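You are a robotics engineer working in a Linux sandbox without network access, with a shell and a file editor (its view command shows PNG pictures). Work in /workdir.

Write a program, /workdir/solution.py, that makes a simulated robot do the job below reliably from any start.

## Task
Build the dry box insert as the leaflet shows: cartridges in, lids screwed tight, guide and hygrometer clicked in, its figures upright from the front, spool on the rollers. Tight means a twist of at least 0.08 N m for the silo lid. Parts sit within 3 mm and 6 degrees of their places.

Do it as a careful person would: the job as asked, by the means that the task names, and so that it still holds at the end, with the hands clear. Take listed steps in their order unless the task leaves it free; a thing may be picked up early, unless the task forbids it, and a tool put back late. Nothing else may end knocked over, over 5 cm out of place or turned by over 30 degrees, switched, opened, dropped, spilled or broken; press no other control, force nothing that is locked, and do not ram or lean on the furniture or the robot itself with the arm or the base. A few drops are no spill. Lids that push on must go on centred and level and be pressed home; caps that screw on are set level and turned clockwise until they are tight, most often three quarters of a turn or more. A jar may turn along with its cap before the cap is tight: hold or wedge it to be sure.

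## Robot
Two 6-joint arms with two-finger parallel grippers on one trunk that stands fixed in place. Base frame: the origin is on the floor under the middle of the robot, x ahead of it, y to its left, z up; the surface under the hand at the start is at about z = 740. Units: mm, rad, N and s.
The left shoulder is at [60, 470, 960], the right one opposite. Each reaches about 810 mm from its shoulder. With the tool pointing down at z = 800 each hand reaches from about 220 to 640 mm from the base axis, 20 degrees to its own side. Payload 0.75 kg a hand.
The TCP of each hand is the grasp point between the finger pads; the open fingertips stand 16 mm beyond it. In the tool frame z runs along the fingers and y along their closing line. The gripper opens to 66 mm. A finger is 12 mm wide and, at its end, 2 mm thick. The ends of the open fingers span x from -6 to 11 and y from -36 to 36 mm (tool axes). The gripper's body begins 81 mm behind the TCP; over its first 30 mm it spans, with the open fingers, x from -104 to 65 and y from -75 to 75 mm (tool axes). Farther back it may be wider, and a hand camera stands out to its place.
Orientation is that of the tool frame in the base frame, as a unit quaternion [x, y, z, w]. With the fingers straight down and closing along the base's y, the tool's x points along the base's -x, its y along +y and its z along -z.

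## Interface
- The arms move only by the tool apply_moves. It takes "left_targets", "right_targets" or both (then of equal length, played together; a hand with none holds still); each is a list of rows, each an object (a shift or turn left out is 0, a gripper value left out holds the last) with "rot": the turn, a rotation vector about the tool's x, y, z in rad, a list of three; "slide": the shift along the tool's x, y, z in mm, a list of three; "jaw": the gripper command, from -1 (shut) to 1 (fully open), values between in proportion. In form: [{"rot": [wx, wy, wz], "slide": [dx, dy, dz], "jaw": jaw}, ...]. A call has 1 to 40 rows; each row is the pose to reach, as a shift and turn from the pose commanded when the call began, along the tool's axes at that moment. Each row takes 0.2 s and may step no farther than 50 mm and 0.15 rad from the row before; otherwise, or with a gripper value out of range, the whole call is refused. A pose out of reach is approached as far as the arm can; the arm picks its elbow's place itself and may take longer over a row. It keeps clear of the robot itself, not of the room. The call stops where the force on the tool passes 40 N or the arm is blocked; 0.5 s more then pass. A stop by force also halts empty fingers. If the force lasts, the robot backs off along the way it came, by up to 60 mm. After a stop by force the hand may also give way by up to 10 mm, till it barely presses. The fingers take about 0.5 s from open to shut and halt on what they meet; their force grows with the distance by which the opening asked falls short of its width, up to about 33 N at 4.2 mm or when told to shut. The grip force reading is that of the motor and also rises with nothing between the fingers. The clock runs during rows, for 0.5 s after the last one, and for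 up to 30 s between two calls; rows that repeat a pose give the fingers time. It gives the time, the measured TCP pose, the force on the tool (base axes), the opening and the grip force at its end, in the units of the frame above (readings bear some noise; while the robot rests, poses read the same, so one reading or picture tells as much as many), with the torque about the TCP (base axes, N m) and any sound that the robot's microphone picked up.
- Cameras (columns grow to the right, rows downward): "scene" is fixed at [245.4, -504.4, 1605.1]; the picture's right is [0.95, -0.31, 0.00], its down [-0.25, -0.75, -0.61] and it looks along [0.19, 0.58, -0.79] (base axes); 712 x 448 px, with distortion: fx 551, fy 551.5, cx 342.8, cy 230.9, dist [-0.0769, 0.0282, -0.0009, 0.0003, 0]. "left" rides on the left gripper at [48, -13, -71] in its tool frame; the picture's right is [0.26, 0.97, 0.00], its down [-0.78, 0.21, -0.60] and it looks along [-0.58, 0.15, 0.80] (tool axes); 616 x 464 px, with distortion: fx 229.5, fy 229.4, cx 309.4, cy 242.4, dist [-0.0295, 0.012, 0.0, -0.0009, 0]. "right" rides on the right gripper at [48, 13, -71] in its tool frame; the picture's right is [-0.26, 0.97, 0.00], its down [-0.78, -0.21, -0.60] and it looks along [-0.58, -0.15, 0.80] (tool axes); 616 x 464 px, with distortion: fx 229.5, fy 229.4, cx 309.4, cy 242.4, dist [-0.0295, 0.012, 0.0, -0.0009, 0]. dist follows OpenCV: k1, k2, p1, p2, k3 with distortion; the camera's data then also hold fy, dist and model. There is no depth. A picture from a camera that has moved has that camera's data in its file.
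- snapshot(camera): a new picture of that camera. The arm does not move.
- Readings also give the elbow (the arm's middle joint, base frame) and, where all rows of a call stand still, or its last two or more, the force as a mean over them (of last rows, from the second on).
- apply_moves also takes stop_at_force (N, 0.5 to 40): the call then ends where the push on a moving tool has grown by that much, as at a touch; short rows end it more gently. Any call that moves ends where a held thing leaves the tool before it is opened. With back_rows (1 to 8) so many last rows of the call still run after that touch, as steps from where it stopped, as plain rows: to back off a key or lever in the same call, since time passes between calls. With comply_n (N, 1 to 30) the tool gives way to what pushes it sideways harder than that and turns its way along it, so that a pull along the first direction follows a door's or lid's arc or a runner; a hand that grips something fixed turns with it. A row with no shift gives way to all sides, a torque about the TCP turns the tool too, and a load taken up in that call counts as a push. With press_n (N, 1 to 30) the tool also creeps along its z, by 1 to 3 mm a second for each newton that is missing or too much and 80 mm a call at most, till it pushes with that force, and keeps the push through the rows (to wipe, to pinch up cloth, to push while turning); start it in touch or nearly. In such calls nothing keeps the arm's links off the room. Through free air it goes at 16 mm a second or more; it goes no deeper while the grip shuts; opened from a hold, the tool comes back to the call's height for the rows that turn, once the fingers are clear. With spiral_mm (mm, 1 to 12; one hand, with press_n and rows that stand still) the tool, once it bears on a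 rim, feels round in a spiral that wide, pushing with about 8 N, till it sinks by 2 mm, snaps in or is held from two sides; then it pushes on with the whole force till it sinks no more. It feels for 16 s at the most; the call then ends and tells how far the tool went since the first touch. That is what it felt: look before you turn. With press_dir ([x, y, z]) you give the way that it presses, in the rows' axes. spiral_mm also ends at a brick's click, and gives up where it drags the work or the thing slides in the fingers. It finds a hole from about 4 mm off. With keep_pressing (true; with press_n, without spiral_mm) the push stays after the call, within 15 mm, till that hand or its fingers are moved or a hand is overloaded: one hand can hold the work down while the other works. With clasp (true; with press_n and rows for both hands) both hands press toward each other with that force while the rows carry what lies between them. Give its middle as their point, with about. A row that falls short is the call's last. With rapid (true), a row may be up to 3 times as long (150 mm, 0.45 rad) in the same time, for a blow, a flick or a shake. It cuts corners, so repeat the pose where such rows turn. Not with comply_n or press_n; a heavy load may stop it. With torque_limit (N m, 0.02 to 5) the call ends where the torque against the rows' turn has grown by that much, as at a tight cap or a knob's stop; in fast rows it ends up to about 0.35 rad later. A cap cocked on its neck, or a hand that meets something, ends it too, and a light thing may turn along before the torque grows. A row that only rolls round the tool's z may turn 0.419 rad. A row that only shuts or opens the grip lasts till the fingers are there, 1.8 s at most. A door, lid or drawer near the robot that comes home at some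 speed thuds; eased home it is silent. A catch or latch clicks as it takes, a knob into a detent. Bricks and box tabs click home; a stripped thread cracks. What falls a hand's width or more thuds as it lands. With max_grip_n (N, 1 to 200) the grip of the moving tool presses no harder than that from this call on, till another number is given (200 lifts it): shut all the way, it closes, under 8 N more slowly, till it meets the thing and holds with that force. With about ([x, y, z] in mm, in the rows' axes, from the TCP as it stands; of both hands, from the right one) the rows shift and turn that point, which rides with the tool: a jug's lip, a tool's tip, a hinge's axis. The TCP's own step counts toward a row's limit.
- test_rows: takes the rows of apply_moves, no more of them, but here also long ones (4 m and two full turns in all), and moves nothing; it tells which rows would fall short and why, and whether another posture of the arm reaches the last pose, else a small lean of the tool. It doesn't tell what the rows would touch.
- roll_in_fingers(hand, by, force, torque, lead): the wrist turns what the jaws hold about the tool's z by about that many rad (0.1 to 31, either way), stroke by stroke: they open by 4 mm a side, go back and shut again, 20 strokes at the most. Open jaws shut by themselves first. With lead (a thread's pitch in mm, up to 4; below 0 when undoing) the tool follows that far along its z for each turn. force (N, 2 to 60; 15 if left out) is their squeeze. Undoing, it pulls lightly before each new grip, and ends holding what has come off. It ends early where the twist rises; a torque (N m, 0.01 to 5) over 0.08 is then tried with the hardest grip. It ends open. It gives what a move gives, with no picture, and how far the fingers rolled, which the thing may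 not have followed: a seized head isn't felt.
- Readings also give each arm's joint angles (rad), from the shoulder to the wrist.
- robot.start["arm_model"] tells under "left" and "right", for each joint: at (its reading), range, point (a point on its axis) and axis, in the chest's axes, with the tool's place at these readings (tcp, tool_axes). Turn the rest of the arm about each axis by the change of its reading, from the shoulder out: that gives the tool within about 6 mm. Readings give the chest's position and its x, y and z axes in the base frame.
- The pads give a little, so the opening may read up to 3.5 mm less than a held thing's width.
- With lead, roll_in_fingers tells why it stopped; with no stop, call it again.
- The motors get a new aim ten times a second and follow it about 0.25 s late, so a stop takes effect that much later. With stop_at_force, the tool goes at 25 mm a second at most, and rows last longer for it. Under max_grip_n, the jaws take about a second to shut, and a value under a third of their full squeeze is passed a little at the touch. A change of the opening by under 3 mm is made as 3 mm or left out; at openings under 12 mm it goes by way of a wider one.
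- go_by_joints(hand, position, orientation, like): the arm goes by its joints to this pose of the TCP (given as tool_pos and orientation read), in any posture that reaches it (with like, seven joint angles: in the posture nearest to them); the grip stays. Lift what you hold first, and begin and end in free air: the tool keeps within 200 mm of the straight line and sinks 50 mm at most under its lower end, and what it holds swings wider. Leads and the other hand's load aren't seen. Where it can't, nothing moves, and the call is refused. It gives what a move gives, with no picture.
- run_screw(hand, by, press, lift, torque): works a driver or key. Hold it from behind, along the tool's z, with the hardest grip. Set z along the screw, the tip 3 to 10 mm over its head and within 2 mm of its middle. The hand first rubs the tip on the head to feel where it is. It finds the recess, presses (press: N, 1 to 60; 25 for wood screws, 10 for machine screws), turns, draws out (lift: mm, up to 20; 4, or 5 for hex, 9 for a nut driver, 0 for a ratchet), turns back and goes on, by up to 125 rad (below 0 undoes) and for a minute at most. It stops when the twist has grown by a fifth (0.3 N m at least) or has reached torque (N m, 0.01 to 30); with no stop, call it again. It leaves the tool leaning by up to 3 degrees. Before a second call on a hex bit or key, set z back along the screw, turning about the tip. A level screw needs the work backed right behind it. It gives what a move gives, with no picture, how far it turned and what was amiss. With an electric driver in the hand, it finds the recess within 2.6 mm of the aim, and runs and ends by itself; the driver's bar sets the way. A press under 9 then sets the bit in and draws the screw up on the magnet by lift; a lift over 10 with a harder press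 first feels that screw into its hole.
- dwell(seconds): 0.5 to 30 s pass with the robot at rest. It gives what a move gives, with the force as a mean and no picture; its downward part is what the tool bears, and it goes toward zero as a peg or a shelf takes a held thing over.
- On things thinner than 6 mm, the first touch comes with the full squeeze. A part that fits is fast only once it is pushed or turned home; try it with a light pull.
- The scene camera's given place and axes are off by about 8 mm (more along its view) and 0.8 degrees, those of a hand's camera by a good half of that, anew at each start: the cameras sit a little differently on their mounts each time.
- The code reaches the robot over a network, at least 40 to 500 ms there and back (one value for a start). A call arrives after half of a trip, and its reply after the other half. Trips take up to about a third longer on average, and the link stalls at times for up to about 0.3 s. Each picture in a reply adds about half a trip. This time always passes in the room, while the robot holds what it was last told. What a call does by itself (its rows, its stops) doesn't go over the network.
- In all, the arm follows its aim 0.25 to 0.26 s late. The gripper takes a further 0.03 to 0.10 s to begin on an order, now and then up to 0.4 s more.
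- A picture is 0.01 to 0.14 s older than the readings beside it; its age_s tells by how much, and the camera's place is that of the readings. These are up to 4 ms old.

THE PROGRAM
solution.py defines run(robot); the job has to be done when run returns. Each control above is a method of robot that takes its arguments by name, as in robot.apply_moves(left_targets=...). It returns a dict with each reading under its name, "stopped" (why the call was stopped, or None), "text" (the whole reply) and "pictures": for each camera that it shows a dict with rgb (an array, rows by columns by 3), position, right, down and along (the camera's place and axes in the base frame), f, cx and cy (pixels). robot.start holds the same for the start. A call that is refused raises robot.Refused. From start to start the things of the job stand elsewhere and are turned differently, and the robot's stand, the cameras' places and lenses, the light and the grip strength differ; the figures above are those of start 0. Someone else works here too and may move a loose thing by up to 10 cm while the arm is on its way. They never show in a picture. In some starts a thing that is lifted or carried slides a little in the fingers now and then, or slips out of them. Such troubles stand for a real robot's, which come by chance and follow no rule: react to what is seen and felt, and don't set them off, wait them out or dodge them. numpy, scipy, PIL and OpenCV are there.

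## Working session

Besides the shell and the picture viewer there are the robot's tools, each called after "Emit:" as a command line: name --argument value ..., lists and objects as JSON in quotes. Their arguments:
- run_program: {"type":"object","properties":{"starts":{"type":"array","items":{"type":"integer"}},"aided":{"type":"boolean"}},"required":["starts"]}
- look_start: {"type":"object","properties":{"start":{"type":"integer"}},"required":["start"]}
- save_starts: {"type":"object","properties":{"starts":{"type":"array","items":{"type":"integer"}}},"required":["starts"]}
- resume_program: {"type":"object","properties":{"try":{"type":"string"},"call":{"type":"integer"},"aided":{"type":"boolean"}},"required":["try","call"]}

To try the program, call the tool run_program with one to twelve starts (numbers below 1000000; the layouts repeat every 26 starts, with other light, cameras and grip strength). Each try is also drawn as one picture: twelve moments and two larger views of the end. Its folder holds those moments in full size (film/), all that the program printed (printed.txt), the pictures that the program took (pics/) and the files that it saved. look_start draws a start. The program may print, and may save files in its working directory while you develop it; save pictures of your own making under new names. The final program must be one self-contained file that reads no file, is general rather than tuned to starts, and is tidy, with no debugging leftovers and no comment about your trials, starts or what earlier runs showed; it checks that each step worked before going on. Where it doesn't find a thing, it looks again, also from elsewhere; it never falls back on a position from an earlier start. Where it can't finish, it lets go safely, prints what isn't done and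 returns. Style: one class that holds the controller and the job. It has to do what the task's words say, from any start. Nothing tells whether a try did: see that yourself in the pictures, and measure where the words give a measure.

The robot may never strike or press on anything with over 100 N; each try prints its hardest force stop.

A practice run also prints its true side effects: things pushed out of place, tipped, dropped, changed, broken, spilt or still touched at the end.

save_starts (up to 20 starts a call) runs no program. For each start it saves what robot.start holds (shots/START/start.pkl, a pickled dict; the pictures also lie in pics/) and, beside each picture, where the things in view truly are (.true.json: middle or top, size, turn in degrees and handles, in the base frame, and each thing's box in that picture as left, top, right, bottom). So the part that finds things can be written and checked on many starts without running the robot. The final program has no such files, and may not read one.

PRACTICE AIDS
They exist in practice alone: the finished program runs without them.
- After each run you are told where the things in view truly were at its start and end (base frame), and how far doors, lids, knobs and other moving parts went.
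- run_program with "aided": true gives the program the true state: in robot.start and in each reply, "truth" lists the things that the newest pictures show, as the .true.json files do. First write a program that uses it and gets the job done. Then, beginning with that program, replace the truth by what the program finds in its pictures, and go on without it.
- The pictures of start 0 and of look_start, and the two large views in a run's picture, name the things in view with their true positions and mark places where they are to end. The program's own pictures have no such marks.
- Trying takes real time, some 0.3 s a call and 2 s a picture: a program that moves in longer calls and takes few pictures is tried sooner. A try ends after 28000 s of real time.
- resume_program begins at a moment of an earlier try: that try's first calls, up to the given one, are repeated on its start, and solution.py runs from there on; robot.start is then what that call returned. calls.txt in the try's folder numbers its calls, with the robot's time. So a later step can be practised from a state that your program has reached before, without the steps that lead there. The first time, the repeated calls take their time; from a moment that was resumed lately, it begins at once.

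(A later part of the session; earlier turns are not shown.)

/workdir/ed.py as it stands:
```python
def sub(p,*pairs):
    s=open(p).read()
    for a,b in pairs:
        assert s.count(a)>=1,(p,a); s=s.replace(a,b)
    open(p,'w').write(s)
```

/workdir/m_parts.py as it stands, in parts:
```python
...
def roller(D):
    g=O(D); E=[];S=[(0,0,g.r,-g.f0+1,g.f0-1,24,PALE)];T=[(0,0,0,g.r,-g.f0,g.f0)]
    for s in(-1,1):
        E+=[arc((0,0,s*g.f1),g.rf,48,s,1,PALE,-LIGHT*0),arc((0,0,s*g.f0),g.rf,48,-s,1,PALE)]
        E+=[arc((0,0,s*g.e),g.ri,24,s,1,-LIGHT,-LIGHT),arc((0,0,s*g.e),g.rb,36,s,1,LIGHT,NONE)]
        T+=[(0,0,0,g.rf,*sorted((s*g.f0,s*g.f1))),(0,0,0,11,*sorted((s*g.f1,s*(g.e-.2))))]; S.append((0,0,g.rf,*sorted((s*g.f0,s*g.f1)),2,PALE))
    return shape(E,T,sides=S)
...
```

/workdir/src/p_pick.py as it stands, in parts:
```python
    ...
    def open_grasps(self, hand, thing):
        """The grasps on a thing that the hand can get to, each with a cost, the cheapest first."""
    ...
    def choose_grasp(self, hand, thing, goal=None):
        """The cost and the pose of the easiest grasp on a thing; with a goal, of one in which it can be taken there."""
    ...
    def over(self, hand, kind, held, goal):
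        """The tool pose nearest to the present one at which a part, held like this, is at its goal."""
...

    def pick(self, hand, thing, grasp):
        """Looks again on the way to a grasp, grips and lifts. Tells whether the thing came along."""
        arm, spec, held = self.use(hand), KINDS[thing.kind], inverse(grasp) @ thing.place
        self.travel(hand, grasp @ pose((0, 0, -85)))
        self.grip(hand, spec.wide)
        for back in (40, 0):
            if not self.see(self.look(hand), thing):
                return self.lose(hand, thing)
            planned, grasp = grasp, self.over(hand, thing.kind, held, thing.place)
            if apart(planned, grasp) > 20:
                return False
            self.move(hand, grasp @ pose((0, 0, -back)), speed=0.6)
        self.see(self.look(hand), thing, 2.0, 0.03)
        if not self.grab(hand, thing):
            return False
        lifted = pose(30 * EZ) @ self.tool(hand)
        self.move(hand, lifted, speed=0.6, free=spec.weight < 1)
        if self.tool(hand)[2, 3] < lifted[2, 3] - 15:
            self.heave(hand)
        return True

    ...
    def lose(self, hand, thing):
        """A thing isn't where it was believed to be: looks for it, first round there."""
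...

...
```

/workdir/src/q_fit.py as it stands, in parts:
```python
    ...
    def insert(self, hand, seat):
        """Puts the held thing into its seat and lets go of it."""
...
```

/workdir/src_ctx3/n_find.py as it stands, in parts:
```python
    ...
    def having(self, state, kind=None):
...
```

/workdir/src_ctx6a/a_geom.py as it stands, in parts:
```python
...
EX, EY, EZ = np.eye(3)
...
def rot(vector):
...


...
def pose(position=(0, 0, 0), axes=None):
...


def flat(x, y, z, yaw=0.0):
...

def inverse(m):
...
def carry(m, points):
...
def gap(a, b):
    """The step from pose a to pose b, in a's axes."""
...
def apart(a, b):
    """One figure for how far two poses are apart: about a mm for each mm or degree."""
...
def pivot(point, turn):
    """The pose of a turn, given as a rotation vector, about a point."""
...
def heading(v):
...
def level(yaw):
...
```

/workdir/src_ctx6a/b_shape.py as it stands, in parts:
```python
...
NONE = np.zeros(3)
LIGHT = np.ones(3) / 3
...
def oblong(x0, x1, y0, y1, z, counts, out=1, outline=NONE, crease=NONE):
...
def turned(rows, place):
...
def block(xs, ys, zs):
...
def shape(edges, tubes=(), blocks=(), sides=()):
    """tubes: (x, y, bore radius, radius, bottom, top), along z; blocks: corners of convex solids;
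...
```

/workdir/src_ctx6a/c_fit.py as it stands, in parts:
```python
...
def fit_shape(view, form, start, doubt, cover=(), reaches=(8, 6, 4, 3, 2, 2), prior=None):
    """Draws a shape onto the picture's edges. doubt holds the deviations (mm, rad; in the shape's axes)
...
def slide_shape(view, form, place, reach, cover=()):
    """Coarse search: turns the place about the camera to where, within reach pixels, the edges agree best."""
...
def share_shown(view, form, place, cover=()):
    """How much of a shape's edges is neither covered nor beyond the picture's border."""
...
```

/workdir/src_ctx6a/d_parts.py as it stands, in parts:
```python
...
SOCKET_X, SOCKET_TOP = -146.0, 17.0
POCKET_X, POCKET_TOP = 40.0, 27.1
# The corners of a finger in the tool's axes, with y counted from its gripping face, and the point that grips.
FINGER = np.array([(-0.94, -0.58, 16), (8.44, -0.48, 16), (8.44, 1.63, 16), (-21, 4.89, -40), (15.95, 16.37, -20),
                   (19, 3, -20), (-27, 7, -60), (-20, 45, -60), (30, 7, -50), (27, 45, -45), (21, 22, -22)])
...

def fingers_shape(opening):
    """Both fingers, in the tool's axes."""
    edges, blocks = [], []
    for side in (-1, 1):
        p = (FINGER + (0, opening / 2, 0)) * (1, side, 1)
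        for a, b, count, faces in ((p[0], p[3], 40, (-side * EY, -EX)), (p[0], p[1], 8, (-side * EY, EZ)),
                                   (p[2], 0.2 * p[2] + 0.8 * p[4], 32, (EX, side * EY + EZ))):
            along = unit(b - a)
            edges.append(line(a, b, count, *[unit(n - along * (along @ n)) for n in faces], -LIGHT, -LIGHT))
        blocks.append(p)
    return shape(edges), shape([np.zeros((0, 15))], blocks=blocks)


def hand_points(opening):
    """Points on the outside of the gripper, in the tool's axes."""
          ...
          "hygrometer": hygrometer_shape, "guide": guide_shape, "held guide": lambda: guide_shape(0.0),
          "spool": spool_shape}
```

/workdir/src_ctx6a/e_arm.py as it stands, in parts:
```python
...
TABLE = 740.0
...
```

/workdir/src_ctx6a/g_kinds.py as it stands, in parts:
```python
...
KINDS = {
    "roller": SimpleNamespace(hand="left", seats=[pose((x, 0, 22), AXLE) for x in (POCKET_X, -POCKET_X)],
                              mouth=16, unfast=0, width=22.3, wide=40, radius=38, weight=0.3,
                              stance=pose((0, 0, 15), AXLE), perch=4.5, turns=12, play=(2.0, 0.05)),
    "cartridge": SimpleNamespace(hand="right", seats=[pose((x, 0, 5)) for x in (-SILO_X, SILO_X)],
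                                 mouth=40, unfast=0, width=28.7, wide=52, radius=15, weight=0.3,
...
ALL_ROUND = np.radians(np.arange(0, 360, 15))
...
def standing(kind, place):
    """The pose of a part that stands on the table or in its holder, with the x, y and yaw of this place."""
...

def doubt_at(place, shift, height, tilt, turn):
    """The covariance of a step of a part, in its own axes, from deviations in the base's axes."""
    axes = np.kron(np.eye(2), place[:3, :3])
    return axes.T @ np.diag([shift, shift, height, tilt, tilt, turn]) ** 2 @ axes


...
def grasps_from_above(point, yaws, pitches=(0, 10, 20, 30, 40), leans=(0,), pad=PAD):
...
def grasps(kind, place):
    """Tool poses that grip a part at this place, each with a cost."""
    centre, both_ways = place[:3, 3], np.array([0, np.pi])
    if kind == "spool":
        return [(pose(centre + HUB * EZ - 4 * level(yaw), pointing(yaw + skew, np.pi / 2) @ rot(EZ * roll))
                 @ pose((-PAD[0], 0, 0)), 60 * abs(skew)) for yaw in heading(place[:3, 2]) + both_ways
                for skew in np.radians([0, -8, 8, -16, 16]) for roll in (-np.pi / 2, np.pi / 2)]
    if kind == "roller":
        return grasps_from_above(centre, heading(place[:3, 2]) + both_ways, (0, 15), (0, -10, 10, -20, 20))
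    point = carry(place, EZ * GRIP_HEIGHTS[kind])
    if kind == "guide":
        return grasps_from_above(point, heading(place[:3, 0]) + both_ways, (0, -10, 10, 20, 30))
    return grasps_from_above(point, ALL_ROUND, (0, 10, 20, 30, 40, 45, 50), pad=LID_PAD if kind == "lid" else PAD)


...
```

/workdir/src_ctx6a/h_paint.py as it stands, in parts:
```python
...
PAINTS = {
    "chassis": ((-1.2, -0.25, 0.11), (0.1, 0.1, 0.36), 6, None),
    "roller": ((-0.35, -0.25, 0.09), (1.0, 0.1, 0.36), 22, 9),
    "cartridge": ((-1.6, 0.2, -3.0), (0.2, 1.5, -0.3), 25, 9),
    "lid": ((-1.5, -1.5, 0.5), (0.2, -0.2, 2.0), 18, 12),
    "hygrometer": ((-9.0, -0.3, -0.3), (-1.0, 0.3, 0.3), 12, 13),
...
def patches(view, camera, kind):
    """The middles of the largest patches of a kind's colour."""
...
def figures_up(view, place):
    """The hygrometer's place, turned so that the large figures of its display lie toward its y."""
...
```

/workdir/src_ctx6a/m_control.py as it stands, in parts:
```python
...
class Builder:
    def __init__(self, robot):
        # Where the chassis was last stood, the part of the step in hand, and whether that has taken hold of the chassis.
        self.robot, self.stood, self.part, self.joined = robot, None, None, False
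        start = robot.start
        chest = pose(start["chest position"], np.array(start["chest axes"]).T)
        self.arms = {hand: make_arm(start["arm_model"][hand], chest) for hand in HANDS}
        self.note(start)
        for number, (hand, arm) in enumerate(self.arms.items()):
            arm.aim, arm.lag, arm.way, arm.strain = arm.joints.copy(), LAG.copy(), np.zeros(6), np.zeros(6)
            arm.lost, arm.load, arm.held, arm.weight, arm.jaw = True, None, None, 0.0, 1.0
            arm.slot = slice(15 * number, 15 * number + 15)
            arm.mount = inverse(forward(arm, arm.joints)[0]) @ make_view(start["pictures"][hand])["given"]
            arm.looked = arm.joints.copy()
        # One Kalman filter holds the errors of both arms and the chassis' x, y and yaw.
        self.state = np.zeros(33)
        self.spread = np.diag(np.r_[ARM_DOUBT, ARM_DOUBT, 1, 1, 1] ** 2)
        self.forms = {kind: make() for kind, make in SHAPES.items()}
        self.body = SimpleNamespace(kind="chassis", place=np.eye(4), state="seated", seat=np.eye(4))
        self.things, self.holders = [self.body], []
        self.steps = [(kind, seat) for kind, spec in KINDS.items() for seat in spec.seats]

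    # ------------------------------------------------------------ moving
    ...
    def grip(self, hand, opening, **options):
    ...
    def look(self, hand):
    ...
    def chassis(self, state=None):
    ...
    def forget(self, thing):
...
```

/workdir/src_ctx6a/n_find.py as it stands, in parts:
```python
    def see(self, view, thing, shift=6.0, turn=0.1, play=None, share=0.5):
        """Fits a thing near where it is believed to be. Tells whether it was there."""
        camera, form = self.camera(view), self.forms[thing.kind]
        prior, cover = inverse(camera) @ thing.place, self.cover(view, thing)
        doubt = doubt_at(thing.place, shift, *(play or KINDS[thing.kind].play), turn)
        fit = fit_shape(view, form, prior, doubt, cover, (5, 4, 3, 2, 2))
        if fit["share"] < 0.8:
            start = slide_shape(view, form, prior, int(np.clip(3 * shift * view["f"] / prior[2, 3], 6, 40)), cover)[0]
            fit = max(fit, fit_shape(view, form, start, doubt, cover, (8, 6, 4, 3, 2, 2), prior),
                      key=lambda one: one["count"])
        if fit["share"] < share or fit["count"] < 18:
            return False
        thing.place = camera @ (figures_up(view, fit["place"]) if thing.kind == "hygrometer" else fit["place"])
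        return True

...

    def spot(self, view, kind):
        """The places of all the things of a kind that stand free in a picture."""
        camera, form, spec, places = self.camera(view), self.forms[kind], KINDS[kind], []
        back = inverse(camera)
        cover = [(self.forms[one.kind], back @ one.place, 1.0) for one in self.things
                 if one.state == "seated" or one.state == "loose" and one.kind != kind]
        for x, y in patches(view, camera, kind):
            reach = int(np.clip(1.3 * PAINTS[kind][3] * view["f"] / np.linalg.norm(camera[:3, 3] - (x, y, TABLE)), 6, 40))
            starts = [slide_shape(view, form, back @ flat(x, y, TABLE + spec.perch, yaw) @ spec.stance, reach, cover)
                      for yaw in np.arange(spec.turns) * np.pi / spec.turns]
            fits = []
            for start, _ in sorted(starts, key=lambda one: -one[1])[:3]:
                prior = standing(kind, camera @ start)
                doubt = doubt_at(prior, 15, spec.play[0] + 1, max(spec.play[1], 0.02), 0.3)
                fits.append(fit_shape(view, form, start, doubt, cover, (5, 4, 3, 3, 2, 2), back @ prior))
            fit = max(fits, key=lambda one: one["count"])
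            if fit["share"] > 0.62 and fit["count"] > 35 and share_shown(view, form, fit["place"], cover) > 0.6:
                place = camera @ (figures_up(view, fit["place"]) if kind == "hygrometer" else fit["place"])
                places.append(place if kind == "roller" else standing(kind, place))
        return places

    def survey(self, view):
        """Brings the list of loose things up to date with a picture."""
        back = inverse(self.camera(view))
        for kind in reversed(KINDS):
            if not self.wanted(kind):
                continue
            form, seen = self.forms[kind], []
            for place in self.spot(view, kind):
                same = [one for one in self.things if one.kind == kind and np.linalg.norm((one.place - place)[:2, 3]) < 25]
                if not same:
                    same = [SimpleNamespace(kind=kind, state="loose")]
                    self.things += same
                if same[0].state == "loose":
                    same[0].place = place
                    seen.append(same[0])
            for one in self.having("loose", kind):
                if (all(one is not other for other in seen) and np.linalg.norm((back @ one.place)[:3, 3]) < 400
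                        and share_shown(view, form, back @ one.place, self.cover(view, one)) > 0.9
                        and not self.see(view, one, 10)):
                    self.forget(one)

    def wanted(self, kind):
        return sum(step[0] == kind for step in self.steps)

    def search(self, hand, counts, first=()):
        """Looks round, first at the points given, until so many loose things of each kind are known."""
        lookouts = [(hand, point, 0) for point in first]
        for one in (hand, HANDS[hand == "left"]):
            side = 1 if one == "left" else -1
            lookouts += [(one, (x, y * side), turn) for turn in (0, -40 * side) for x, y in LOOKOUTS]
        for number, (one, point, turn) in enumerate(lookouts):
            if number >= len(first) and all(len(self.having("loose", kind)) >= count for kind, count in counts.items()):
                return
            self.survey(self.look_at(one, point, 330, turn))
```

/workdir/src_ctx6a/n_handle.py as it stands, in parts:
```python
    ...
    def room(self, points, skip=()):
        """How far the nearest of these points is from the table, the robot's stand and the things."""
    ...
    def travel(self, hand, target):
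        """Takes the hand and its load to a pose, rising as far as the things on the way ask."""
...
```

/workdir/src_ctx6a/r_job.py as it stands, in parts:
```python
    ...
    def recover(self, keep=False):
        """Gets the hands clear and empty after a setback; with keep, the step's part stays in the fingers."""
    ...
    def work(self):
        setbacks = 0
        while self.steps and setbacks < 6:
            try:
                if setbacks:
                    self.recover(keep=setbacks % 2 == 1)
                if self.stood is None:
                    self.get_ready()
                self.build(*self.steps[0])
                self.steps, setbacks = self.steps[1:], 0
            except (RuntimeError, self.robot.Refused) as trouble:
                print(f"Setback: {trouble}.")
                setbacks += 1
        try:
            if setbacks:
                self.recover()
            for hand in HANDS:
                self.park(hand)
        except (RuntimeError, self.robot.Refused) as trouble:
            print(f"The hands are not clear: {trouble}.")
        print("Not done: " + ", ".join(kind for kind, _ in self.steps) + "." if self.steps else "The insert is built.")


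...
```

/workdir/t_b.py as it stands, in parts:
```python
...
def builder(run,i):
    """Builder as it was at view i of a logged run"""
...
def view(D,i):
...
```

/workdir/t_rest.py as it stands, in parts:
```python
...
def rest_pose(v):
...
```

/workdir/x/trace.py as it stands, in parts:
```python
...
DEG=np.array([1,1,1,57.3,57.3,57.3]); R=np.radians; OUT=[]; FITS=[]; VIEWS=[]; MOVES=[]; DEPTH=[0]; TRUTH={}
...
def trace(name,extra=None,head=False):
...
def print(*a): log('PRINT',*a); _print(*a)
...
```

View /workdir/v/a.png

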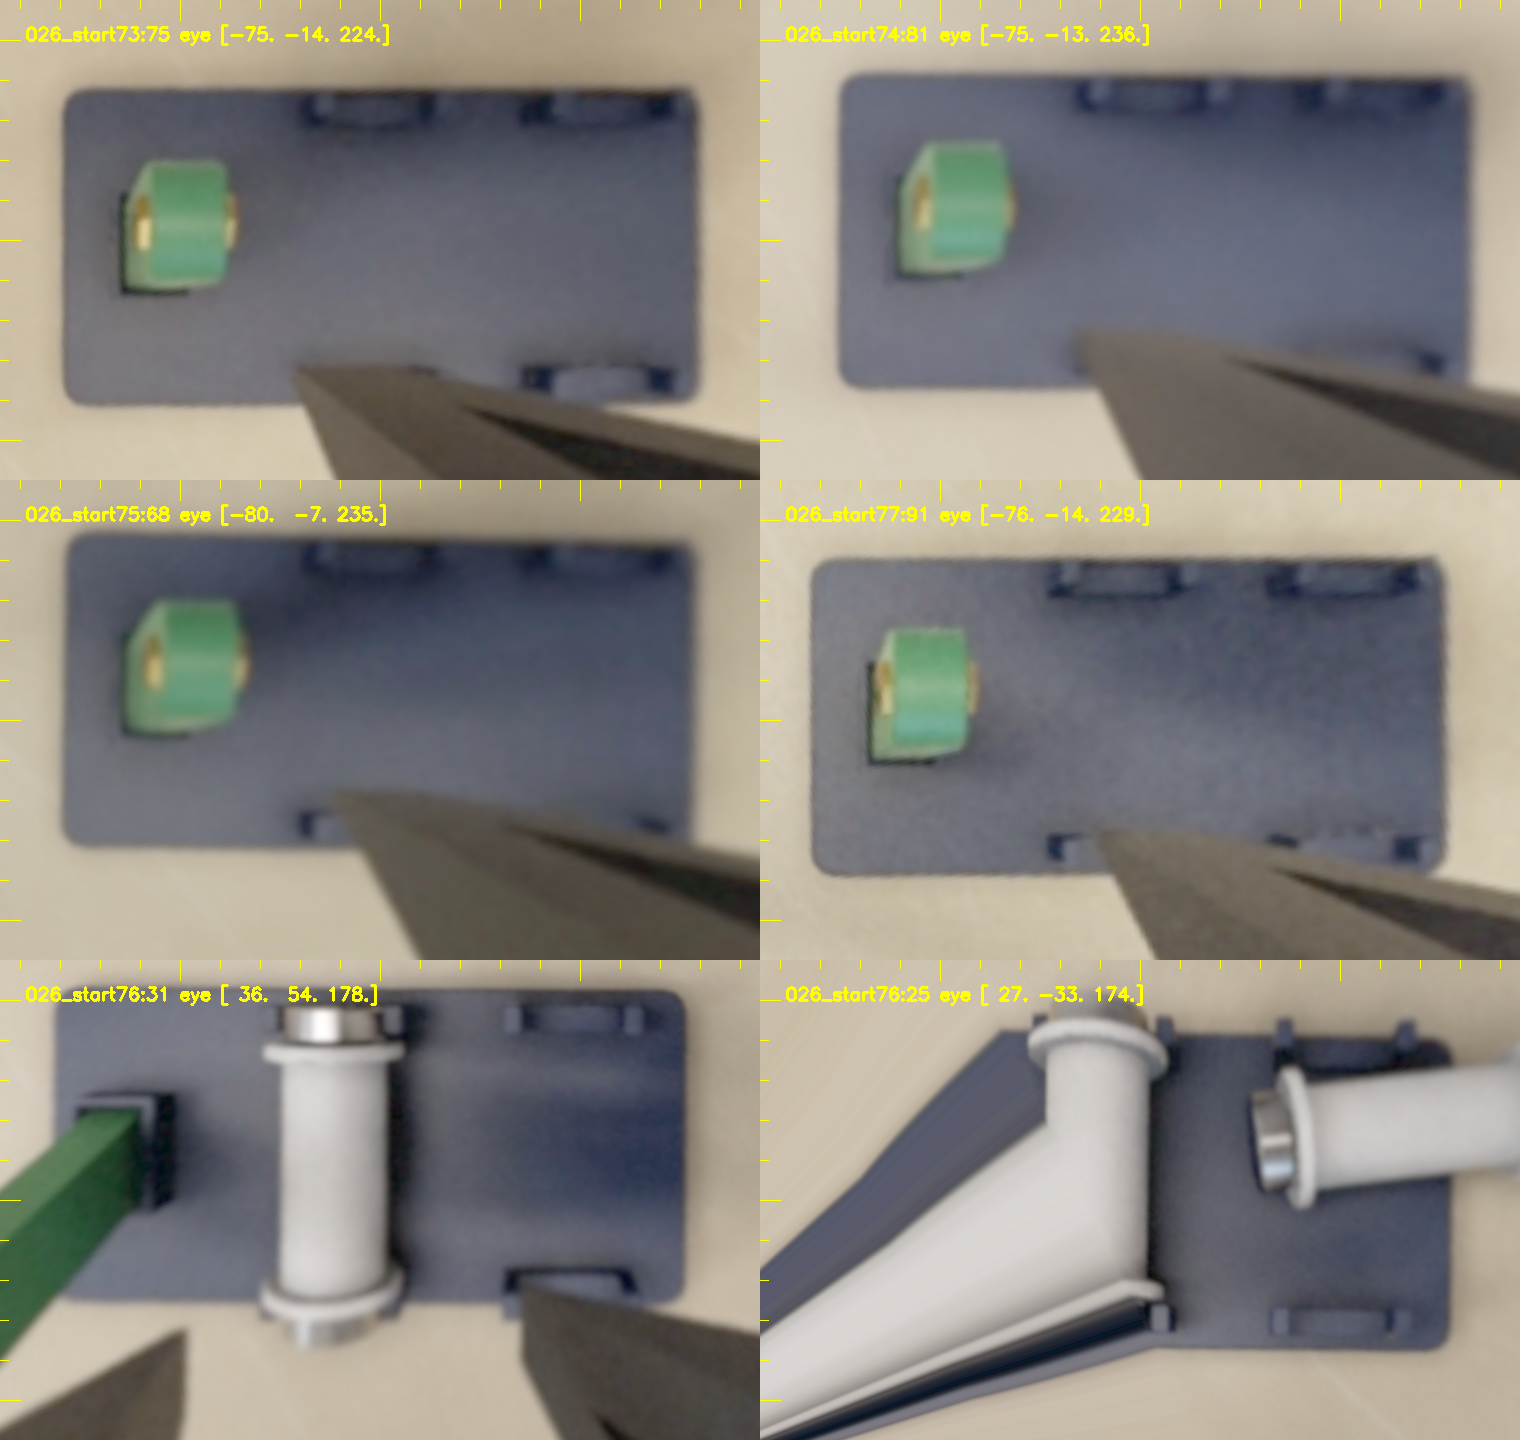

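```bash
cd /workdir; cat ed.py; cat > /tmp/e1.py <<'E'
import sys; sys.path.insert(0,'/workdir')
from ed import sub
sub('src/d_parts.py',
('''def fingers_shape(opening):''','''def rest_shape():
    """The holder in which the rollers and the guide are handed out, with the guide toward -x."""
    top = oblong(-80, 80, -40, 40, 4, (40, 20), 1, -LIGHT)
    blocks = [block((-80, 80), (-40, 40), (0, 4)), block((REST_X - 10, REST_X + 10), (-14, 14), (0, 16))]
    blocks += [block((x - 16, x + 16), (side * 29, side * 36), (0, 21)) for x in (-5, 50) for side in (-1, 1)]
    return shape([top, turned(top, pose(4 * EZ, rot(np.pi * EX)))], blocks=blocks)


def fingers_shape(opening):'''),
('POCKET_X, POCKET_TOP = 40.0, 27.1\n','POCKET_X, POCKET_TOP = 40.0, 27.1\nREST_X = -58.0\n'),
('"spool": spool_shape}','"spool": spool_shape, "rest": rest_shape}'))
sub('src/g_kinds.py',
('''        return grasps_from_above(centre, heading(place[:3, 2]) + both_ways, (0, 15), (0, -10, 10, -20, 20))
''','''        return [(tool, cost + 0.2 * abs(shift)) for shift in (0, -14, 14) for tool, cost in grasps_from_above(
            carry(place, shift * EZ), heading(place[:3, 2]) + both_ways, (0, 15), (0, -10, 10, -20, 20))]
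'''))
sub('src/n_find.py',
('''                    self.forget(one)

''','''                    self.forget(one)
        self.see_rest(view)

    def see_rest(self, view):
        """Fits the rest of the rollers and the guide, so that the fingers can keep clear of it."""
        for rest in self.having("idle"):
            return self.see(view, rest, play=(1.5, 0.006))
        for guide in self.having("loose", "guide"):
            for yaw in heading(guide.place[:3, 0]) + np.array([0, np.pi]):
                place = flat(*guide.place[:2, 3], TABLE, yaw) @ pose(-REST_X * EX)
                rest = SimpleNamespace(kind="rest", state="idle", place=place)
                if self.see(view, rest, 6, 0.2, (1.5, 0.006), share=0.7):
                    self.things.append(rest)
                    return True
        return False

'''))
E
python3 /tmp/e1.py
cat > t_rest2.py <<'E'
from t_b import *
from t_rest import rest_pose
import re
for path in sys.argv[1:]:
    path=glob.glob('runs/'+path)[0]; run=path[5:]; tr=open(path+'/trace.txt').read()
    sv=[int(x) for x in re.findall(r'survey v(\d+)',tr)]; first=int(re.search(r'PICK left roller.*\n  see v(\d+)',tr).group(1))
    b,D=builder(run,first); out=run+' '
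    for i in [i for i in sv if i<first and D['views'][i]['hand']=='left']+[first]:
        v=view(D,i); b.camera=lambda view,state=None: view['cam']; b.arms['left'].load=None
        r=b.see_rest(v); out+='+' if r else '-'
    P=rest_pose(D['views'][first]) ; R=b.having('idle')
    if R and P is not None: out+=' err %s'%(gap(P,R[0].place)*DEG)[[0,1,2,5]].round(1)
    for t in b.having('loose','roller'):
        o=b.open_grasps('left',t); c,g=b.choose_grasp('left',t,b.chassis()@KINDS['roller'].seats[0])
        if g is None: out+=' NONE(%d)'%len(o); continue
        h=inverse(g)@t.place; out+=' | %s n%d cost %.1f room %.1f held %s'%((inverse(R[0].place)@t.place)[:3,3].round() if R else '',len(o),c,b.room(carry(g,hand_points(40)),[t]),h[:3,3].round())
    print(out)
E
ls runs | grep -E "start(26|52|41|67|47|73|99|50|76|36|62|0|15|21|24|10)$" | tr '\n' ' '
```

```text
def sub(p,*pairs):
    s=open(p).read()
    for a,b in pairs:
        assert s.count(a)>=1,(p,a); s=s.replace(a,b)
    open(p,'w').write(s)
017_start26 017_start36 019_start0 019_start10 019_start21 021_start10 021_start21 022_start41 022_start47 022_start50 023_start52 023_start62 024_start67 025_start73 026_start73 026_start76 026_start99 
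```

```bash
cd /workdir; python3 t_rest2.py 022_start41 022_start47 022_start50 023_start52 023_start62 024_start67 025_start73 026_start73 026_start76 026_start99 026_start74 026_start75 026_start77 026_start94 026_start132 023_start56 023_start57 023_start58 023_start59 023_start60 023_start61 2>&1 | cut -c1-260
```

```text
022_start41 +-+ err [-1.  -2.4 -0.9  0.2] | [82.  3. 19.] n31 cost 7.2 room 7.9 held [-11.   0.   9.] | [-4. -0. 21.] n20 cost 19.8 room 2.3 held [3. 0. 8.]
022_start47 ++++++ err [ 0.5 -1.3  0.   0.1] | [69. -0. 17.] n20 cost 24.1 room 3.4 held [16.  1.  4.] | [-8.  1. 21.] n12 cost 24.0 room 2.1 held [-11.  -0.   8.]
022_start50 ++++ err [-2.2  3.3 -1.3 -0.7] | [68. 14. 17.] n5 cost 27.0 room 0.5 held [17.  0.  7.] | [-3. -1. 23.] n9 cost 21.2 room 4.0 held [17.  0.  8.]
023_start52 +++ err [-6.7  1.  -1.6 -0. ] | [64.  3. 19.] n20 cost 14.7 room 3.4 held [3. 0. 8.] | [-4. -1. 21.] n17 cost 21.5 room 1.7 held [3. 0. 8.]
023_start62 +++ err [-0.8 -1.2 -1.5 -0.3] | [-6.  8. 23.] n19 cost 18.4 room 2.9 held [-11.  -0.   8.] | [51. 21. 21.] n51 cost 5.5 room 9.2 held [-11.   0.   8.]
024_start67 +-+ err [-0.7 -3.1 -0.5  0.2] | [-4. -0. 21.] n20 cost 20.5 room 2.1 held [3. 0. 8.] | [83.  4. 18.] n30 cost 7.7 room 7.5 held [-11.   0.   9.]
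025_start73 ++++++ err [ 0.2 -1.8 -0.1  0.1] | [68.  0. 17.] n22 cost 21.6 room 0.8 held [3. 0. 8.] | [-8.  2. 21.] n12 cost 22.4 room 2.1 held [-11.  -0.   8.]
026_start73 ++++++ err [ 0.4 -2.  -0.1  0.1] | [68.  0. 17.] n22 cost 21.7 room 0.7 held [3. 0. 8.] | [-9.  1. 21.] n12 cost 22.0 room 2.3 held [-11.  -0.   8.]
026_start76 ++++-++ err [-1.4  2.9 -1.8 -0.8] | [65. 12. 20.] n5 cost 19.0 room 3.1 held [17.  0.  7.] | [-5. -2. 24.] n6 cost 28.8 room 0.9 held [17.  0.  8.]
026_start99 ++++++ err [ 0.5 -1.4 -0.1 -0.2] | [70. -2. 19.] n23 cost 19.2 room 5.6 held [16.  1.  3.] | [-6. -1. 23.] n14 cost 19.8 room 3.5 held [-11.  -0.   8.]
026_start74 ++++++ err [ 3.6  1.  -1.1 -0.4] | [-9.  4. 22.] n19 cost 18.5 room 2.8 held [3. 0. 8.] | [46.  5. 21.] n44 cost 3.1 room 9.4 held [ 3. -0.  8.]
026_start75 +++ err [ 1.9  7.2 -0.5 -0.8] | [48. -0. 24.] n30 cost 5.8 room 11.9 held [3. 0. 8.] | [-7. -1. 24.] n12 cost 20.0 room 3.4 held [3. 0. 8.]
026_start77 +-+ err [0.4 0.3 2.3 0.1] | [-4. -1. 17.] n8 cost 23.3 room 1.4 held [-11.   0.   8.] | [52. -1. 16.] n24 cost 11.4 room 4.1 held [3. 0. 8.]
026_start94 +-+ err [ 2.8  1.  -0.4 -0.5] | [54.  2. 20.] n48 cost 6.1 room 7.6 held [3. 0. 8.] | [-2.  2. 20.] n18 cost 19.2 room 3.0 held [-11.  -0.   8.]
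026_start132 +++ err [-2.   2.8 -1.2  0.9] | [59. -3. 23.] n34 cost 2.4 room 11.4 held [3. 0. 8.] | [ 4. -2. 24.] n14 cost 15.7 room 4.1 held [3. 0. 8.]
023_start56 +-+ err [-4.3 -4.5 -0.9  0.1] | [48.  2. 21.] n51 cost 2.7 room 9.1 held [ 3. -0.  8.] | [-7.  3. 20.] n13 cost 21.9 room 1.5 held [3. 0. 8.]
023_start57 +++ err [-0.4 -4.8 -0.3  0.9] | [-3.  1. 23.] n11 cost 16.4 room 3.6 held [3. 0. 8.] | [52.  1. 23.] n38 cost 1.9 room 11.3 held [3. 0. 8.]
023_start58 +++ err [1.1 2.7 1.3 0.7] | [-5.  1. 20.] n13 cost 24.0 room 1.1 held [-11.  -0.   8.] | [50.  1. 20.] n42 cost 6.5 room 8.3 held [3. 0. 8.]
023_start59 +++ err [-0.3 -0.2 -1.6  0.3] | [-2. -4. 25.] n19 cost 16.7 room 3.5 held [3. 0. 8.] | [53. -4. 24.] n45 cost 1.8 room 12.3 held [3. 0. 8.]
023_start60 +-+ err [ 0.2  3.9 -0.5  0.1] | [-7.  1. 20.] n20 cost 23.2 room 1.3 held [-11.  -0.   8.] | [48.  2. 20.] n39 cost 4.3 room 7.8 held [3. 0. 8.]
023_start61 +++ err [ 1.7 -3.1 -2.7 -0.2] | [44.  5. 21.] n36 cost 6.0 room 8.6 held [3. 0. 8.] | [-11.   5.  21.] n12 cost 19.8 room 2.3 held [3. 0. 8.]
```

```bash
cd /workdir; python3 - <<'E'
from ed import sub
sub('src/d_parts.py',('''    blocks = [block((-80, 80), (-40, 40), (0, 4)), block((REST_X - 10, REST_X + 10), (-14, 14), (0, 16))]
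    blocks += [block((x - 16, x + 16), (side * 29, side * 36), (0, 21)) for x in (-5, 50) for side in (-1, 1)]
    return shape([top, turned(top, pose(4 * EZ, rot(np.pi * EX)))], blocks=blocks)
''','''    cradles = [block((x - 16, x + 16), (side * 29, side * 36), (0, 21)) for x in (-5, 50) for side in (-1, 1)]
    return shape([top, turned(top, pose(4 * EZ, rot(np.pi * EX)))],
                 blocks=[block((REST_X - 10, REST_X + 10), (-14, 14), (0, 16)), *cradles])
'''))
sub('src/g_kinds.py',('(0, -14, 14)','(0, -11, 11)'),('width=22.3, wide=40','width=22.3, wide=36'))
sub('t_rest2.py',('hand_points(40)','hand_points(36)'),("held %s'%(","held %s tip %.1f'%("),("h[:3,3].round())","h[:3,3].round(),carry(g,hand_points(36))[:,2].min()-740)"))
E
python3 t_rest2.py 022_start41 022_start47 022_start50 023_start52 023_start62 024_start67 025_start73 026_start76 026_start99 026_start74 026_start75 026_start77 023_start58 2>&1 | cut -c1-260
```

```text
022_start41 +-+ err [-1.  -2.4 -0.9  0.2] | [82.  3. 19.] n39 cost 4.2 room 11.2 held [-8. -0.  9.] tip 10.7 | [-4. -0. 21.] n20 cost 9.8 room 6.8 held [3. 0. 8.] tip 6.1
022_start47 ++++++ err [ 0.5 -1.3  0.   0.1] | [69. -0. 17.] n29 cost 15.7 room 7.0 held [14.  0.  7.] tip 1.8 | [-8.  1. 21.] n14 cost 18.1 room 4.3 held [-8. -0.  8.] tip 6.9
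022_start50 ++++ err [-2.2  3.3 -1.3 -0.7] | [68. 14. 17.] n7 cost 18.8 room 4.9 held [14.  0.  8.] tip 0.7 | [-3. -1. 23.] n9 cost 20.6 room 4.0 held [14.  0.  8.] tip 7.5
023_start52 +++ err [-6.7  1.  -1.6 -0. ] | [64.  3. 19.] n33 cost 7.8 room 8.2 held [3. 0. 8.] tip 3.0 | [-4. -1. 21.] n19 cost 17.5 room 3.1 held [3. 0. 8.] tip 4.8
023_start62 +++ err [-0.8 -1.2 -1.5 -0.3] | [-6.  8. 23.] n20 cost 15.5 room 4.0 held [3. 0. 8.] tip 7.0 | [51. 21. 21.] n44 cost 4.0 room 10.8 held [-8.  0.  8.] tip 11.6
024_start67 +-+ err [-0.7 -3.1 -0.5  0.2] | [-4. -0. 21.] n20 cost 8.8 room 7.4 held [3. 0. 8.] tip 6.2 | [83.  4. 18.] n38 cost 4.2 room 11.0 held [-8.  0.  9.] tip 10.7
025_start73 ++++++ err [ 0.2 -1.8 -0.1  0.1] | [68.  0. 17.] n32 cost 13.0 room 6.6 held [14.  0.  7.] tip 2.3 | [-8.  2. 21.] n14 cost 17.3 room 3.8 held [-8. -0.  8.] tip 6.9
026_start76 ++++-++ err [-1.4  2.9 -1.8 -0.8] | [65. 12. 20.] n7 cost 22.6 room 2.2 held [-8. -0.  7.] tip 5.9 | [-5. -2. 24.] n9 cost 22.8 room 2.9 held [ 3. -0.  8.] tip 9.7
026_start99 ++++++ err [ 0.5 -1.4 -0.1 -0.2] | [70. -2. 19.] n32 cost 12.1 room 7.8 held [14.  0.  7.] tip 6.5 | [-6. -1. 23.] n15 cost 17.5 room 3.6 held [-8. -0.  8.] tip 11.7
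026_start74 ++++++ err [ 3.6  1.  -1.1 -0.4] | [-9.  4. 22.] n21 cost 11.5 room 5.8 held [3. 0. 8.] tip 6.4 | [46.  5. 21.] n49 cost 2.1 room 13.2 held [ 3. -0.  8.] tip 12.3
026_start75 +++ err [ 1.9  7.2 -0.5 -0.8] | [48. -0. 24.] n30 cost 5.8 room 14.2 held [3. 0. 8.] tip 15.4 | [-7. -1. 24.] n15 cost 16.3 room 5.0 held [3. 0. 8.] tip 9.0
026_start77 +-+ err [0.4 0.3 2.3 0.1] | [-4. -1. 17.] n22 cost 9.6 room 7.0 held [3. 0. 8.] tip 5.1 | [52. -1. 16.] n56 cost 2.1 room 14.9 held [3. 0. 8.] tip 10.4
023_start58 +++ err [1.1 2.7 1.3 0.7] | [-5.  1. 20.] n16 cost 14.2 room 4.9 held [3. 0. 8.] tip 6.9 | [50.  1. 20.] n44 cost 4.5 room 14.9 held [3. 0. 8.] tip 13.8
```

```bash
cd /workdir; cat > t_lean.py <<'E'
from t_b import *
b,D=builder('026_start76',76); b.camera=lambda view,state=None: view['cam']; b.arms['left'].load=None
form=b.forms['guide']; spec=KINDS['guide']
for i in [31,32,33]+list(range(76,92)):
    v=view(D,i); cam=v['cam']; back=inverse(cam); out='%d '%i
    for x,y in patches(v,cam,'guide'):
        if np.hypot(x-453,y-439)>60: continue
        reach=int(np.clip(1.3*9*v['f']/np.linalg.norm(cam[:3,3]-(x,y,TABLE)),6,40))
        for name,leans,tilt,reaches in (('up',[NONE],0.02,(5,4,3,3,2,2)),('wide',[NONE],0.25,(10,8,6,4,3,2,2)),('multi',[NONE,*(0.25*level(a) for a in ALL_ROUND[::4])],0.1,(5,4,3,3,2,2))):
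            t0=time.time()
            starts=[slide_shape(v,form,back@pivot((x,y,TABLE+48),lean)@flat(x,y,TABLE+4,yaw),reach) for yaw in np.arange(9)*np.pi/9 for lean in leans]
            fits=[]
            for start,_ in sorted(starts,key=lambda o:-o[1])[:3]:
                prior=cam@start; prior[2,3]=TABLE+4
                fits.append(fit_shape(v,form,start,doubt_at(prior,15,2.5,tilt,0.3),(),reaches,back@prior))
            f=max(fits,key=lambda o:o['count']); P=cam@f['place']
            out+=' | %s %.2f/%d %s ax %s y%.0f'%(name,f['share'],f['count'],carry(P,41*EZ).round(),P[:2,2].round(2),np.degrees(heading(P[:3,0]))%180)
    print(out)
E
python3 t_lean.py | cut -c1-250
```

```text
31  | up 0.25/15 [450. 440. 785.] ax [0.02 0.02] y57 | wide 0.64/47 [459. 439. 789.] ax [-0.28 -0.07] y16 | multi 0.88/46 [451. 446. 786.] ax [-0.25 -0.11] y93
32  | up 0.26/12 [469. 431. 785.] ax [-0.    0.02] y62 | wide 1.00/24 [457. 440. 786.] ax [-0.16 -0.2 ] y158 | multi 0.89/31 [466. 433. 784.] ax [-0.22 -0.14] y75
33 
76  | up 0.38/34 [444. 441. 784.] ax [ 0.05 -0.01] y98 | wide 0.44/38 [444. 440. 785.] ax [0.01 0.03] y96 | multi 0.59/48 [448. 439. 783.] ax [0.27 0.15] y120
77  | up 0.54/52 [444. 441. 785.] ax [0.03 0.  ] y74 | wide 0.54/52 [447. 443. 785.] ax [-0.07 -0.07] y89 | multi 0.63/61 [453. 442. 784.] ax [-0.22 -0.04] y91
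78  | up 0.48/43 [450. 439. 785.] ax [0.01 0.01] y84 | wide 0.82/73 [454. 437. 786.] ax [-0.16  0.07] y96 | multi 0.84/76 [457. 439. 784.] ax [-0.21  0.04] y96
79 
80 
81  | up 0.46/45 [445. 441. 785.] ax [0.02 0.  ] y91 | wide 0.48/43 [447. 443. 785.] ax [-0.11 -0.06] y90 | multi 0.83/52 [456. 441. 784.] ax [-0.28 -0.02] y92
82 
83 
84 
85 
86 
87  | up 0.48/43 [445. 441. 785.] ax [ 0.02 -0.02] y98 | wide 0.99/94 [453. 447. 791.] ax [-0.31 -0.12] y94 | multi 0.97/92 [455. 445. 785.] ax [-0.31 -0.16] y96
88 
89 
90 
91 
```

```bash
cd /workdir; cat > /tmp/e2.py <<'E'
import sys; sys.path.insert(0,'/workdir')
from ed import sub
s=open('src/n_find.py').read()
a=s.index('    def spot(self'); b=s.index('    def survey(self')
s=s[:a]+'''    def spot(self, view, kind):
        """The places of all the things of a kind that stand free in a picture; after a setback, also of those that lean."""
        camera, form, spec, places = self.camera(view), self.forms[kind], KINDS[kind], []
        back = inverse(camera)
        cover = [(self.forms[one.kind], back @ one.place, 1.0) for one in self.things
                 if one.state == "seated" or one.state == "loose" and one.kind != kind]
        chances = [([NONE], max(spec.play[1], 0.02))]
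        if self.setbacks and len(self.having("loose", kind)) < self.wanted(kind):
            chances.append(([0.25 * level(yaw) for yaw in ALL_ROUND[::4]], 0.1))
        for x, y in patches(view, camera, kind):
            height, size = PAINTS[kind][2:]
            reach = int(np.clip(1.3 * size * view["f"] / np.linalg.norm(camera[:3, 3] - (x, y, TABLE)), 6, 40))
            for leans, tilt in chances:
                trials = [pivot((x, y, TABLE + height), lean) @ flat(x, y, TABLE + spec.perch, yaw) @ spec.stance
                          for lean in leans for yaw in np.arange(spec.turns) * np.pi / spec.turns]
                starts = [(*slide_shape(view, form, back @ trial, reach, cover), trial) for trial in trials]
                fits = []
                for start, _, trial in sorted(starts, key=lambda one: -one[1])[:3]:
                    prior = pose((*(camera @ start)[:2, 3], trial[2, 3]), trial[:3, :3])
                    doubt = doubt_at(prior, 15, spec.play[0] + 1, tilt, 0.3)
                    fits.append(fit_shape(view, form, start, doubt, cover, (5, 4, 3, 3, 2, 2), back @ prior))
                fit = max(fits, key=lambda one: one["count"])
                if fit["share"] > 0.62 and fit["count"] > 35 and share_shown(view, form, fit["place"], cover) > 0.6:
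                    place = camera @ (figures_up(view, fit["place"]) if kind == "hygrometer" else fit["place"])
                    places.append(place if kind == "roller" or len(leans) > 1 else standing(kind, place))
                    break
        return places

'''+s[b:]
open('src/n_find.py','w').write(s)
sub('src/n_find.py',
('''        doubt = doubt_at(thing.place, shift, *(play or KINDS[thing.kind].play), turn)
''','''        height, tilt = play or KINDS[thing.kind].play
        doubt = doubt_at(thing.place, shift, height, max(tilt, 0.3 * leaning(thing.kind, thing.place)), turn)
'''),
('''    def wanted(self''','''    def see_neighbours(self, view, thing):
        self.see_rest(view)
        for other in self.having("loose"):
            if other is not thing and np.linalg.norm((other.place - thing.place)[:2, 3]) < 100:
                self.see(view, other, 4)

    def wanted(self'''))
sub('src/g_kinds.py',
('''def doubt_at(''','''def leaning(kind, place):
    """The sine of the angle by which a part's axis is off the vertical, or off the level if it is one that lies."""
    return abs(place[2, 2]) if kind in ("roller", "spool") else np.hypot(*place[:2, 2])


def doubt_at('''))
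sub('src/p_pick.py',
('''        self.travel(hand, grasp @ pose((0, 0, -85)))
        self.grip(hand, spec.wide)
        for back in (40, 0):
            if not self.see(self.look(hand), thing):
                return self.lose(hand, thing)
            planned, grasp = grasp, self.over(hand, thing.kind, held, thing.place)
            if apart(planned, grasp) > 20:
                return False
''','''        points = hand_points(spec.wide)
        enough = min(self.room(carry(grasp, points), [thing]) - 1.5, 4)
        self.travel(hand, grasp @ pose((0, 0, -85)))
        self.grip(hand, spec.wide)
        for back in (40, 0):
            view = self.look(hand)
            if not self.see(view, thing):
                return self.lose(hand, thing)
            self.see_neighbours(view, thing)
            planned, grasp = grasp, self.over(hand, thing.kind, held, thing.place)
            if apart(planned, grasp) > 20 or self.room(carry(grasp, points), [thing]) < enough:
                return False
'''))
sub('src/m_control.py',('''        self.steps = [(kind, seat) for kind, spec in KINDS.items() for seat in spec.seats]
''','''        self.steps, self.setbacks = [(kind, seat) for kind, spec in KINDS.items() for seat in spec.seats], 0
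'''))
sub('src/r_job.py',('''        setbacks = 0
        while self.steps and setbacks < 6:
            try:
                if setbacks:
                    self.recover(keep=setbacks % 2 == 1)''','''        while self.steps and self.setbacks < 6:
            try:
                if self.setbacks:
                    self.recover(keep=self.setbacks % 2 == 1)'''),
('self.steps, setbacks = self.steps[1:], 0','self.steps, self.setbacks = self.steps[1:], 0'),
('                setbacks += 1','                self.setbacks += 1'),('            if setbacks:\n','            if self.setbacks:\n'))
E
python3 /tmp/e2.py
cat > t_lean.py <<'E'
from t_b import *
b,D=builder('026_start76',76); b.camera=lambda view,state=None: view['cam']; b.arms['left'].load=None; b.setbacks=1
b.things=[t for t in b.things if t.kind!='guide']
for i in list(range(76,102)):
    v=view(D,i); t0=time.time(); ps=b.spot(v,'guide')
    print(i,'%.1fs'%(time.time()-t0),[(carry(P,41*EZ).round(),P[:2,2].round(2)) for P in ps],end='; ')
    if ps:
        t=SimpleNamespace(kind='guide',place=ps[0],state='loose'); r=b.see(view(D,76),t); print('see76',r,carry(t.place,41*EZ).round(),t.place[:2,2].round(2))
E
python3 t_lean.py | cut -c1-400; grep -n "spool" runs/026_start74/trace.txt | sed -n '/BUILD spool/,$p' | cut -c1-170 | head -50
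```

```text
76 0.4s [(array([449., 439., 784.]), array([0.23, 0.15]))]; see76 True [450. 439. 784.] [0.23 0.16]
77 0.3s [(array([448., 440., 786.]), array([-0.2 ,  0.06]))]; see76 True [451. 439. 785.] [-0.21  0.05]
78 0.4s [(array([455., 437., 786.]), array([-0.18,  0.07]))]; see76 True [460. 442. 786.] [-0.22  0.02]
79 0.0s []; 80 0.0s []; 81 0.3s [(array([453., 442., 785.]), array([-0.23, -0.04]))]; see76 True [453. 440. 785.] [-0.27  0.01]
82 0.0s []; 83 0.0s []; 84 0.0s []; 85 0.0s []; 86 0.0s []; 87 0.3s [(array([455., 445., 786.]), array([-0.31, -0.16]))]; see76 True [458. 443. 786.] [-0.37 -0.06]
88 0.0s []; 89 0.0s []; 90 0.0s []; 91 0.0s []; 92 0.0s []; 93 0.0s []; 94 0.0s []; 95 0.0s []; 96 0.0s []; 97 0.0s []; 98 0.0s []; 99 0.0s []; 100 0.0s []; 101 0.0s []; 
239:BUILD spool [ 0.  0. 92.]  #294 t567
240: PICK left spool@[605.  76. 815.] [600.  75. 861.]  #294 t567
241:  see v87 spool@[605.  76. 815.] -> True 0.90/176 
242:  see v88 spool@[603.  71. 818.] -> True 0.82/133 
243:  see v89 spool@[602.  71. 817.] 2.00 0.03 -> True 0.78/102 
248:  see v91 spool@[365. -26. 862.] -> True 0.86/300 [ -1.   4. 119.]
251:  see v92 spool@[364. -26. 844.] -> True 0.81/286 [ -1.   1. 104.]
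254:  see v93 spool@[364. -26. 836.] -> True 0.76/271 [-1.  1. 96.]
257:  see v94 spool@[365. -27. 832.] -> True 0.88/303 [ 0. -3. 92.]
259:  see v95 spool@[363. -29. 834.] -> True 0.79/274 [-0. -2. 91.]
262:  see v96 spool@[364. -25. 841.] -> True 0.81/287 [ -1.   1. 101.]
265:  see v97 spool@[366. -27. 835.] -> True 0.79/285 [ 1.  1. 95.]
268:  see v98 spool@[365. -27. 832.] -> True 0.87/299 [-0. -2. 92.]
270:  see v99 spool@[363. -29. 833.] -> True 0.79/273 [-1. -2. 91.]
273:  see v100 spool@[365. -24. 841.] -> True 0.84/300 [ -2.   3. 101.]
276:  see v101 spool@[366. -24. 836.] -> True 0.82/297 [-1.  3. 95.]
279:  see v102 spool@[365. -27. 832.] -> True 0.89/327 [-0. 12. 92.]
280: SITS right spool@[372. -18. 832.] [ 0.  0. 92.] 0  #345 t628
282:  see v103 spool@[365. -27. 832.] 3 0.10 (3 0.04) -> True 0.89/325 [-1. 12. 92.]
284:  see v104 spool@[365. -27. 832.] 3 0.10 (3 0.04) -> True 0.87/244 [-0. 12. 92.]
286:  see v105 spool@[365. -27. 832.] 3 0.10 (3 0.04) -> True 0.89/306 [-0. 12. 92.]
288:  see v106 spool@[365. -27. 832.] 3 0.10 (3 0.04) -> True 0.92/264 [ 0. 12. 92.]
290:  see v107 spool@[365. -27. 832.] 3 0.10 (3 0.04) -> True 0.87/245 [-0. 12. 92.]
293:  PICK left spool@[373. -18. 832.] [373. -13. 878.]  #359 t651
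294:   see v108 spool@[373. -18. 832.] -> True 0.88/170 [ 1.  9. 95.]
295:   see v109 spool@[371. -21. 835.] -> True 0.79/131 [ 0. 10. 94.]
296:   see v110 spool@[371. -20. 834.] 2.00 0.03 -> True 0.76/99 [ 0. 10. 94.]
298:PRINT Setback: the spool isn't in its seat.
300:BUILD spool [ 0.  0. 92.]  #376 t676
304:  see v112 spool@[365. -29. 862.] -> True 0.86/304 [  0.   1. 119.]
307:  see v113 spool@[365. -26. 843.] -> True 0.81/287 [ -1.   1. 103.]
310:  see v114 spool@[365. -27. 835.] -> True 0.81/290 [-0.  0. 95.]
313:  see v115 spool@[365. -27. 832.] -> True 0.89/315 [-0. -0. 92.]
314: SITS right spool@[365. -27. 832.] [ 0.  0. 92.] 0  #388 t690
316:  see v116 spool@[365. -27. 832.] 3 0.10 (3 0.04) -> True 0.91/319 [-1.  0. 91.]
324:END spool  TRUE[-0.5 -0.2 92. ] y90 t90
```

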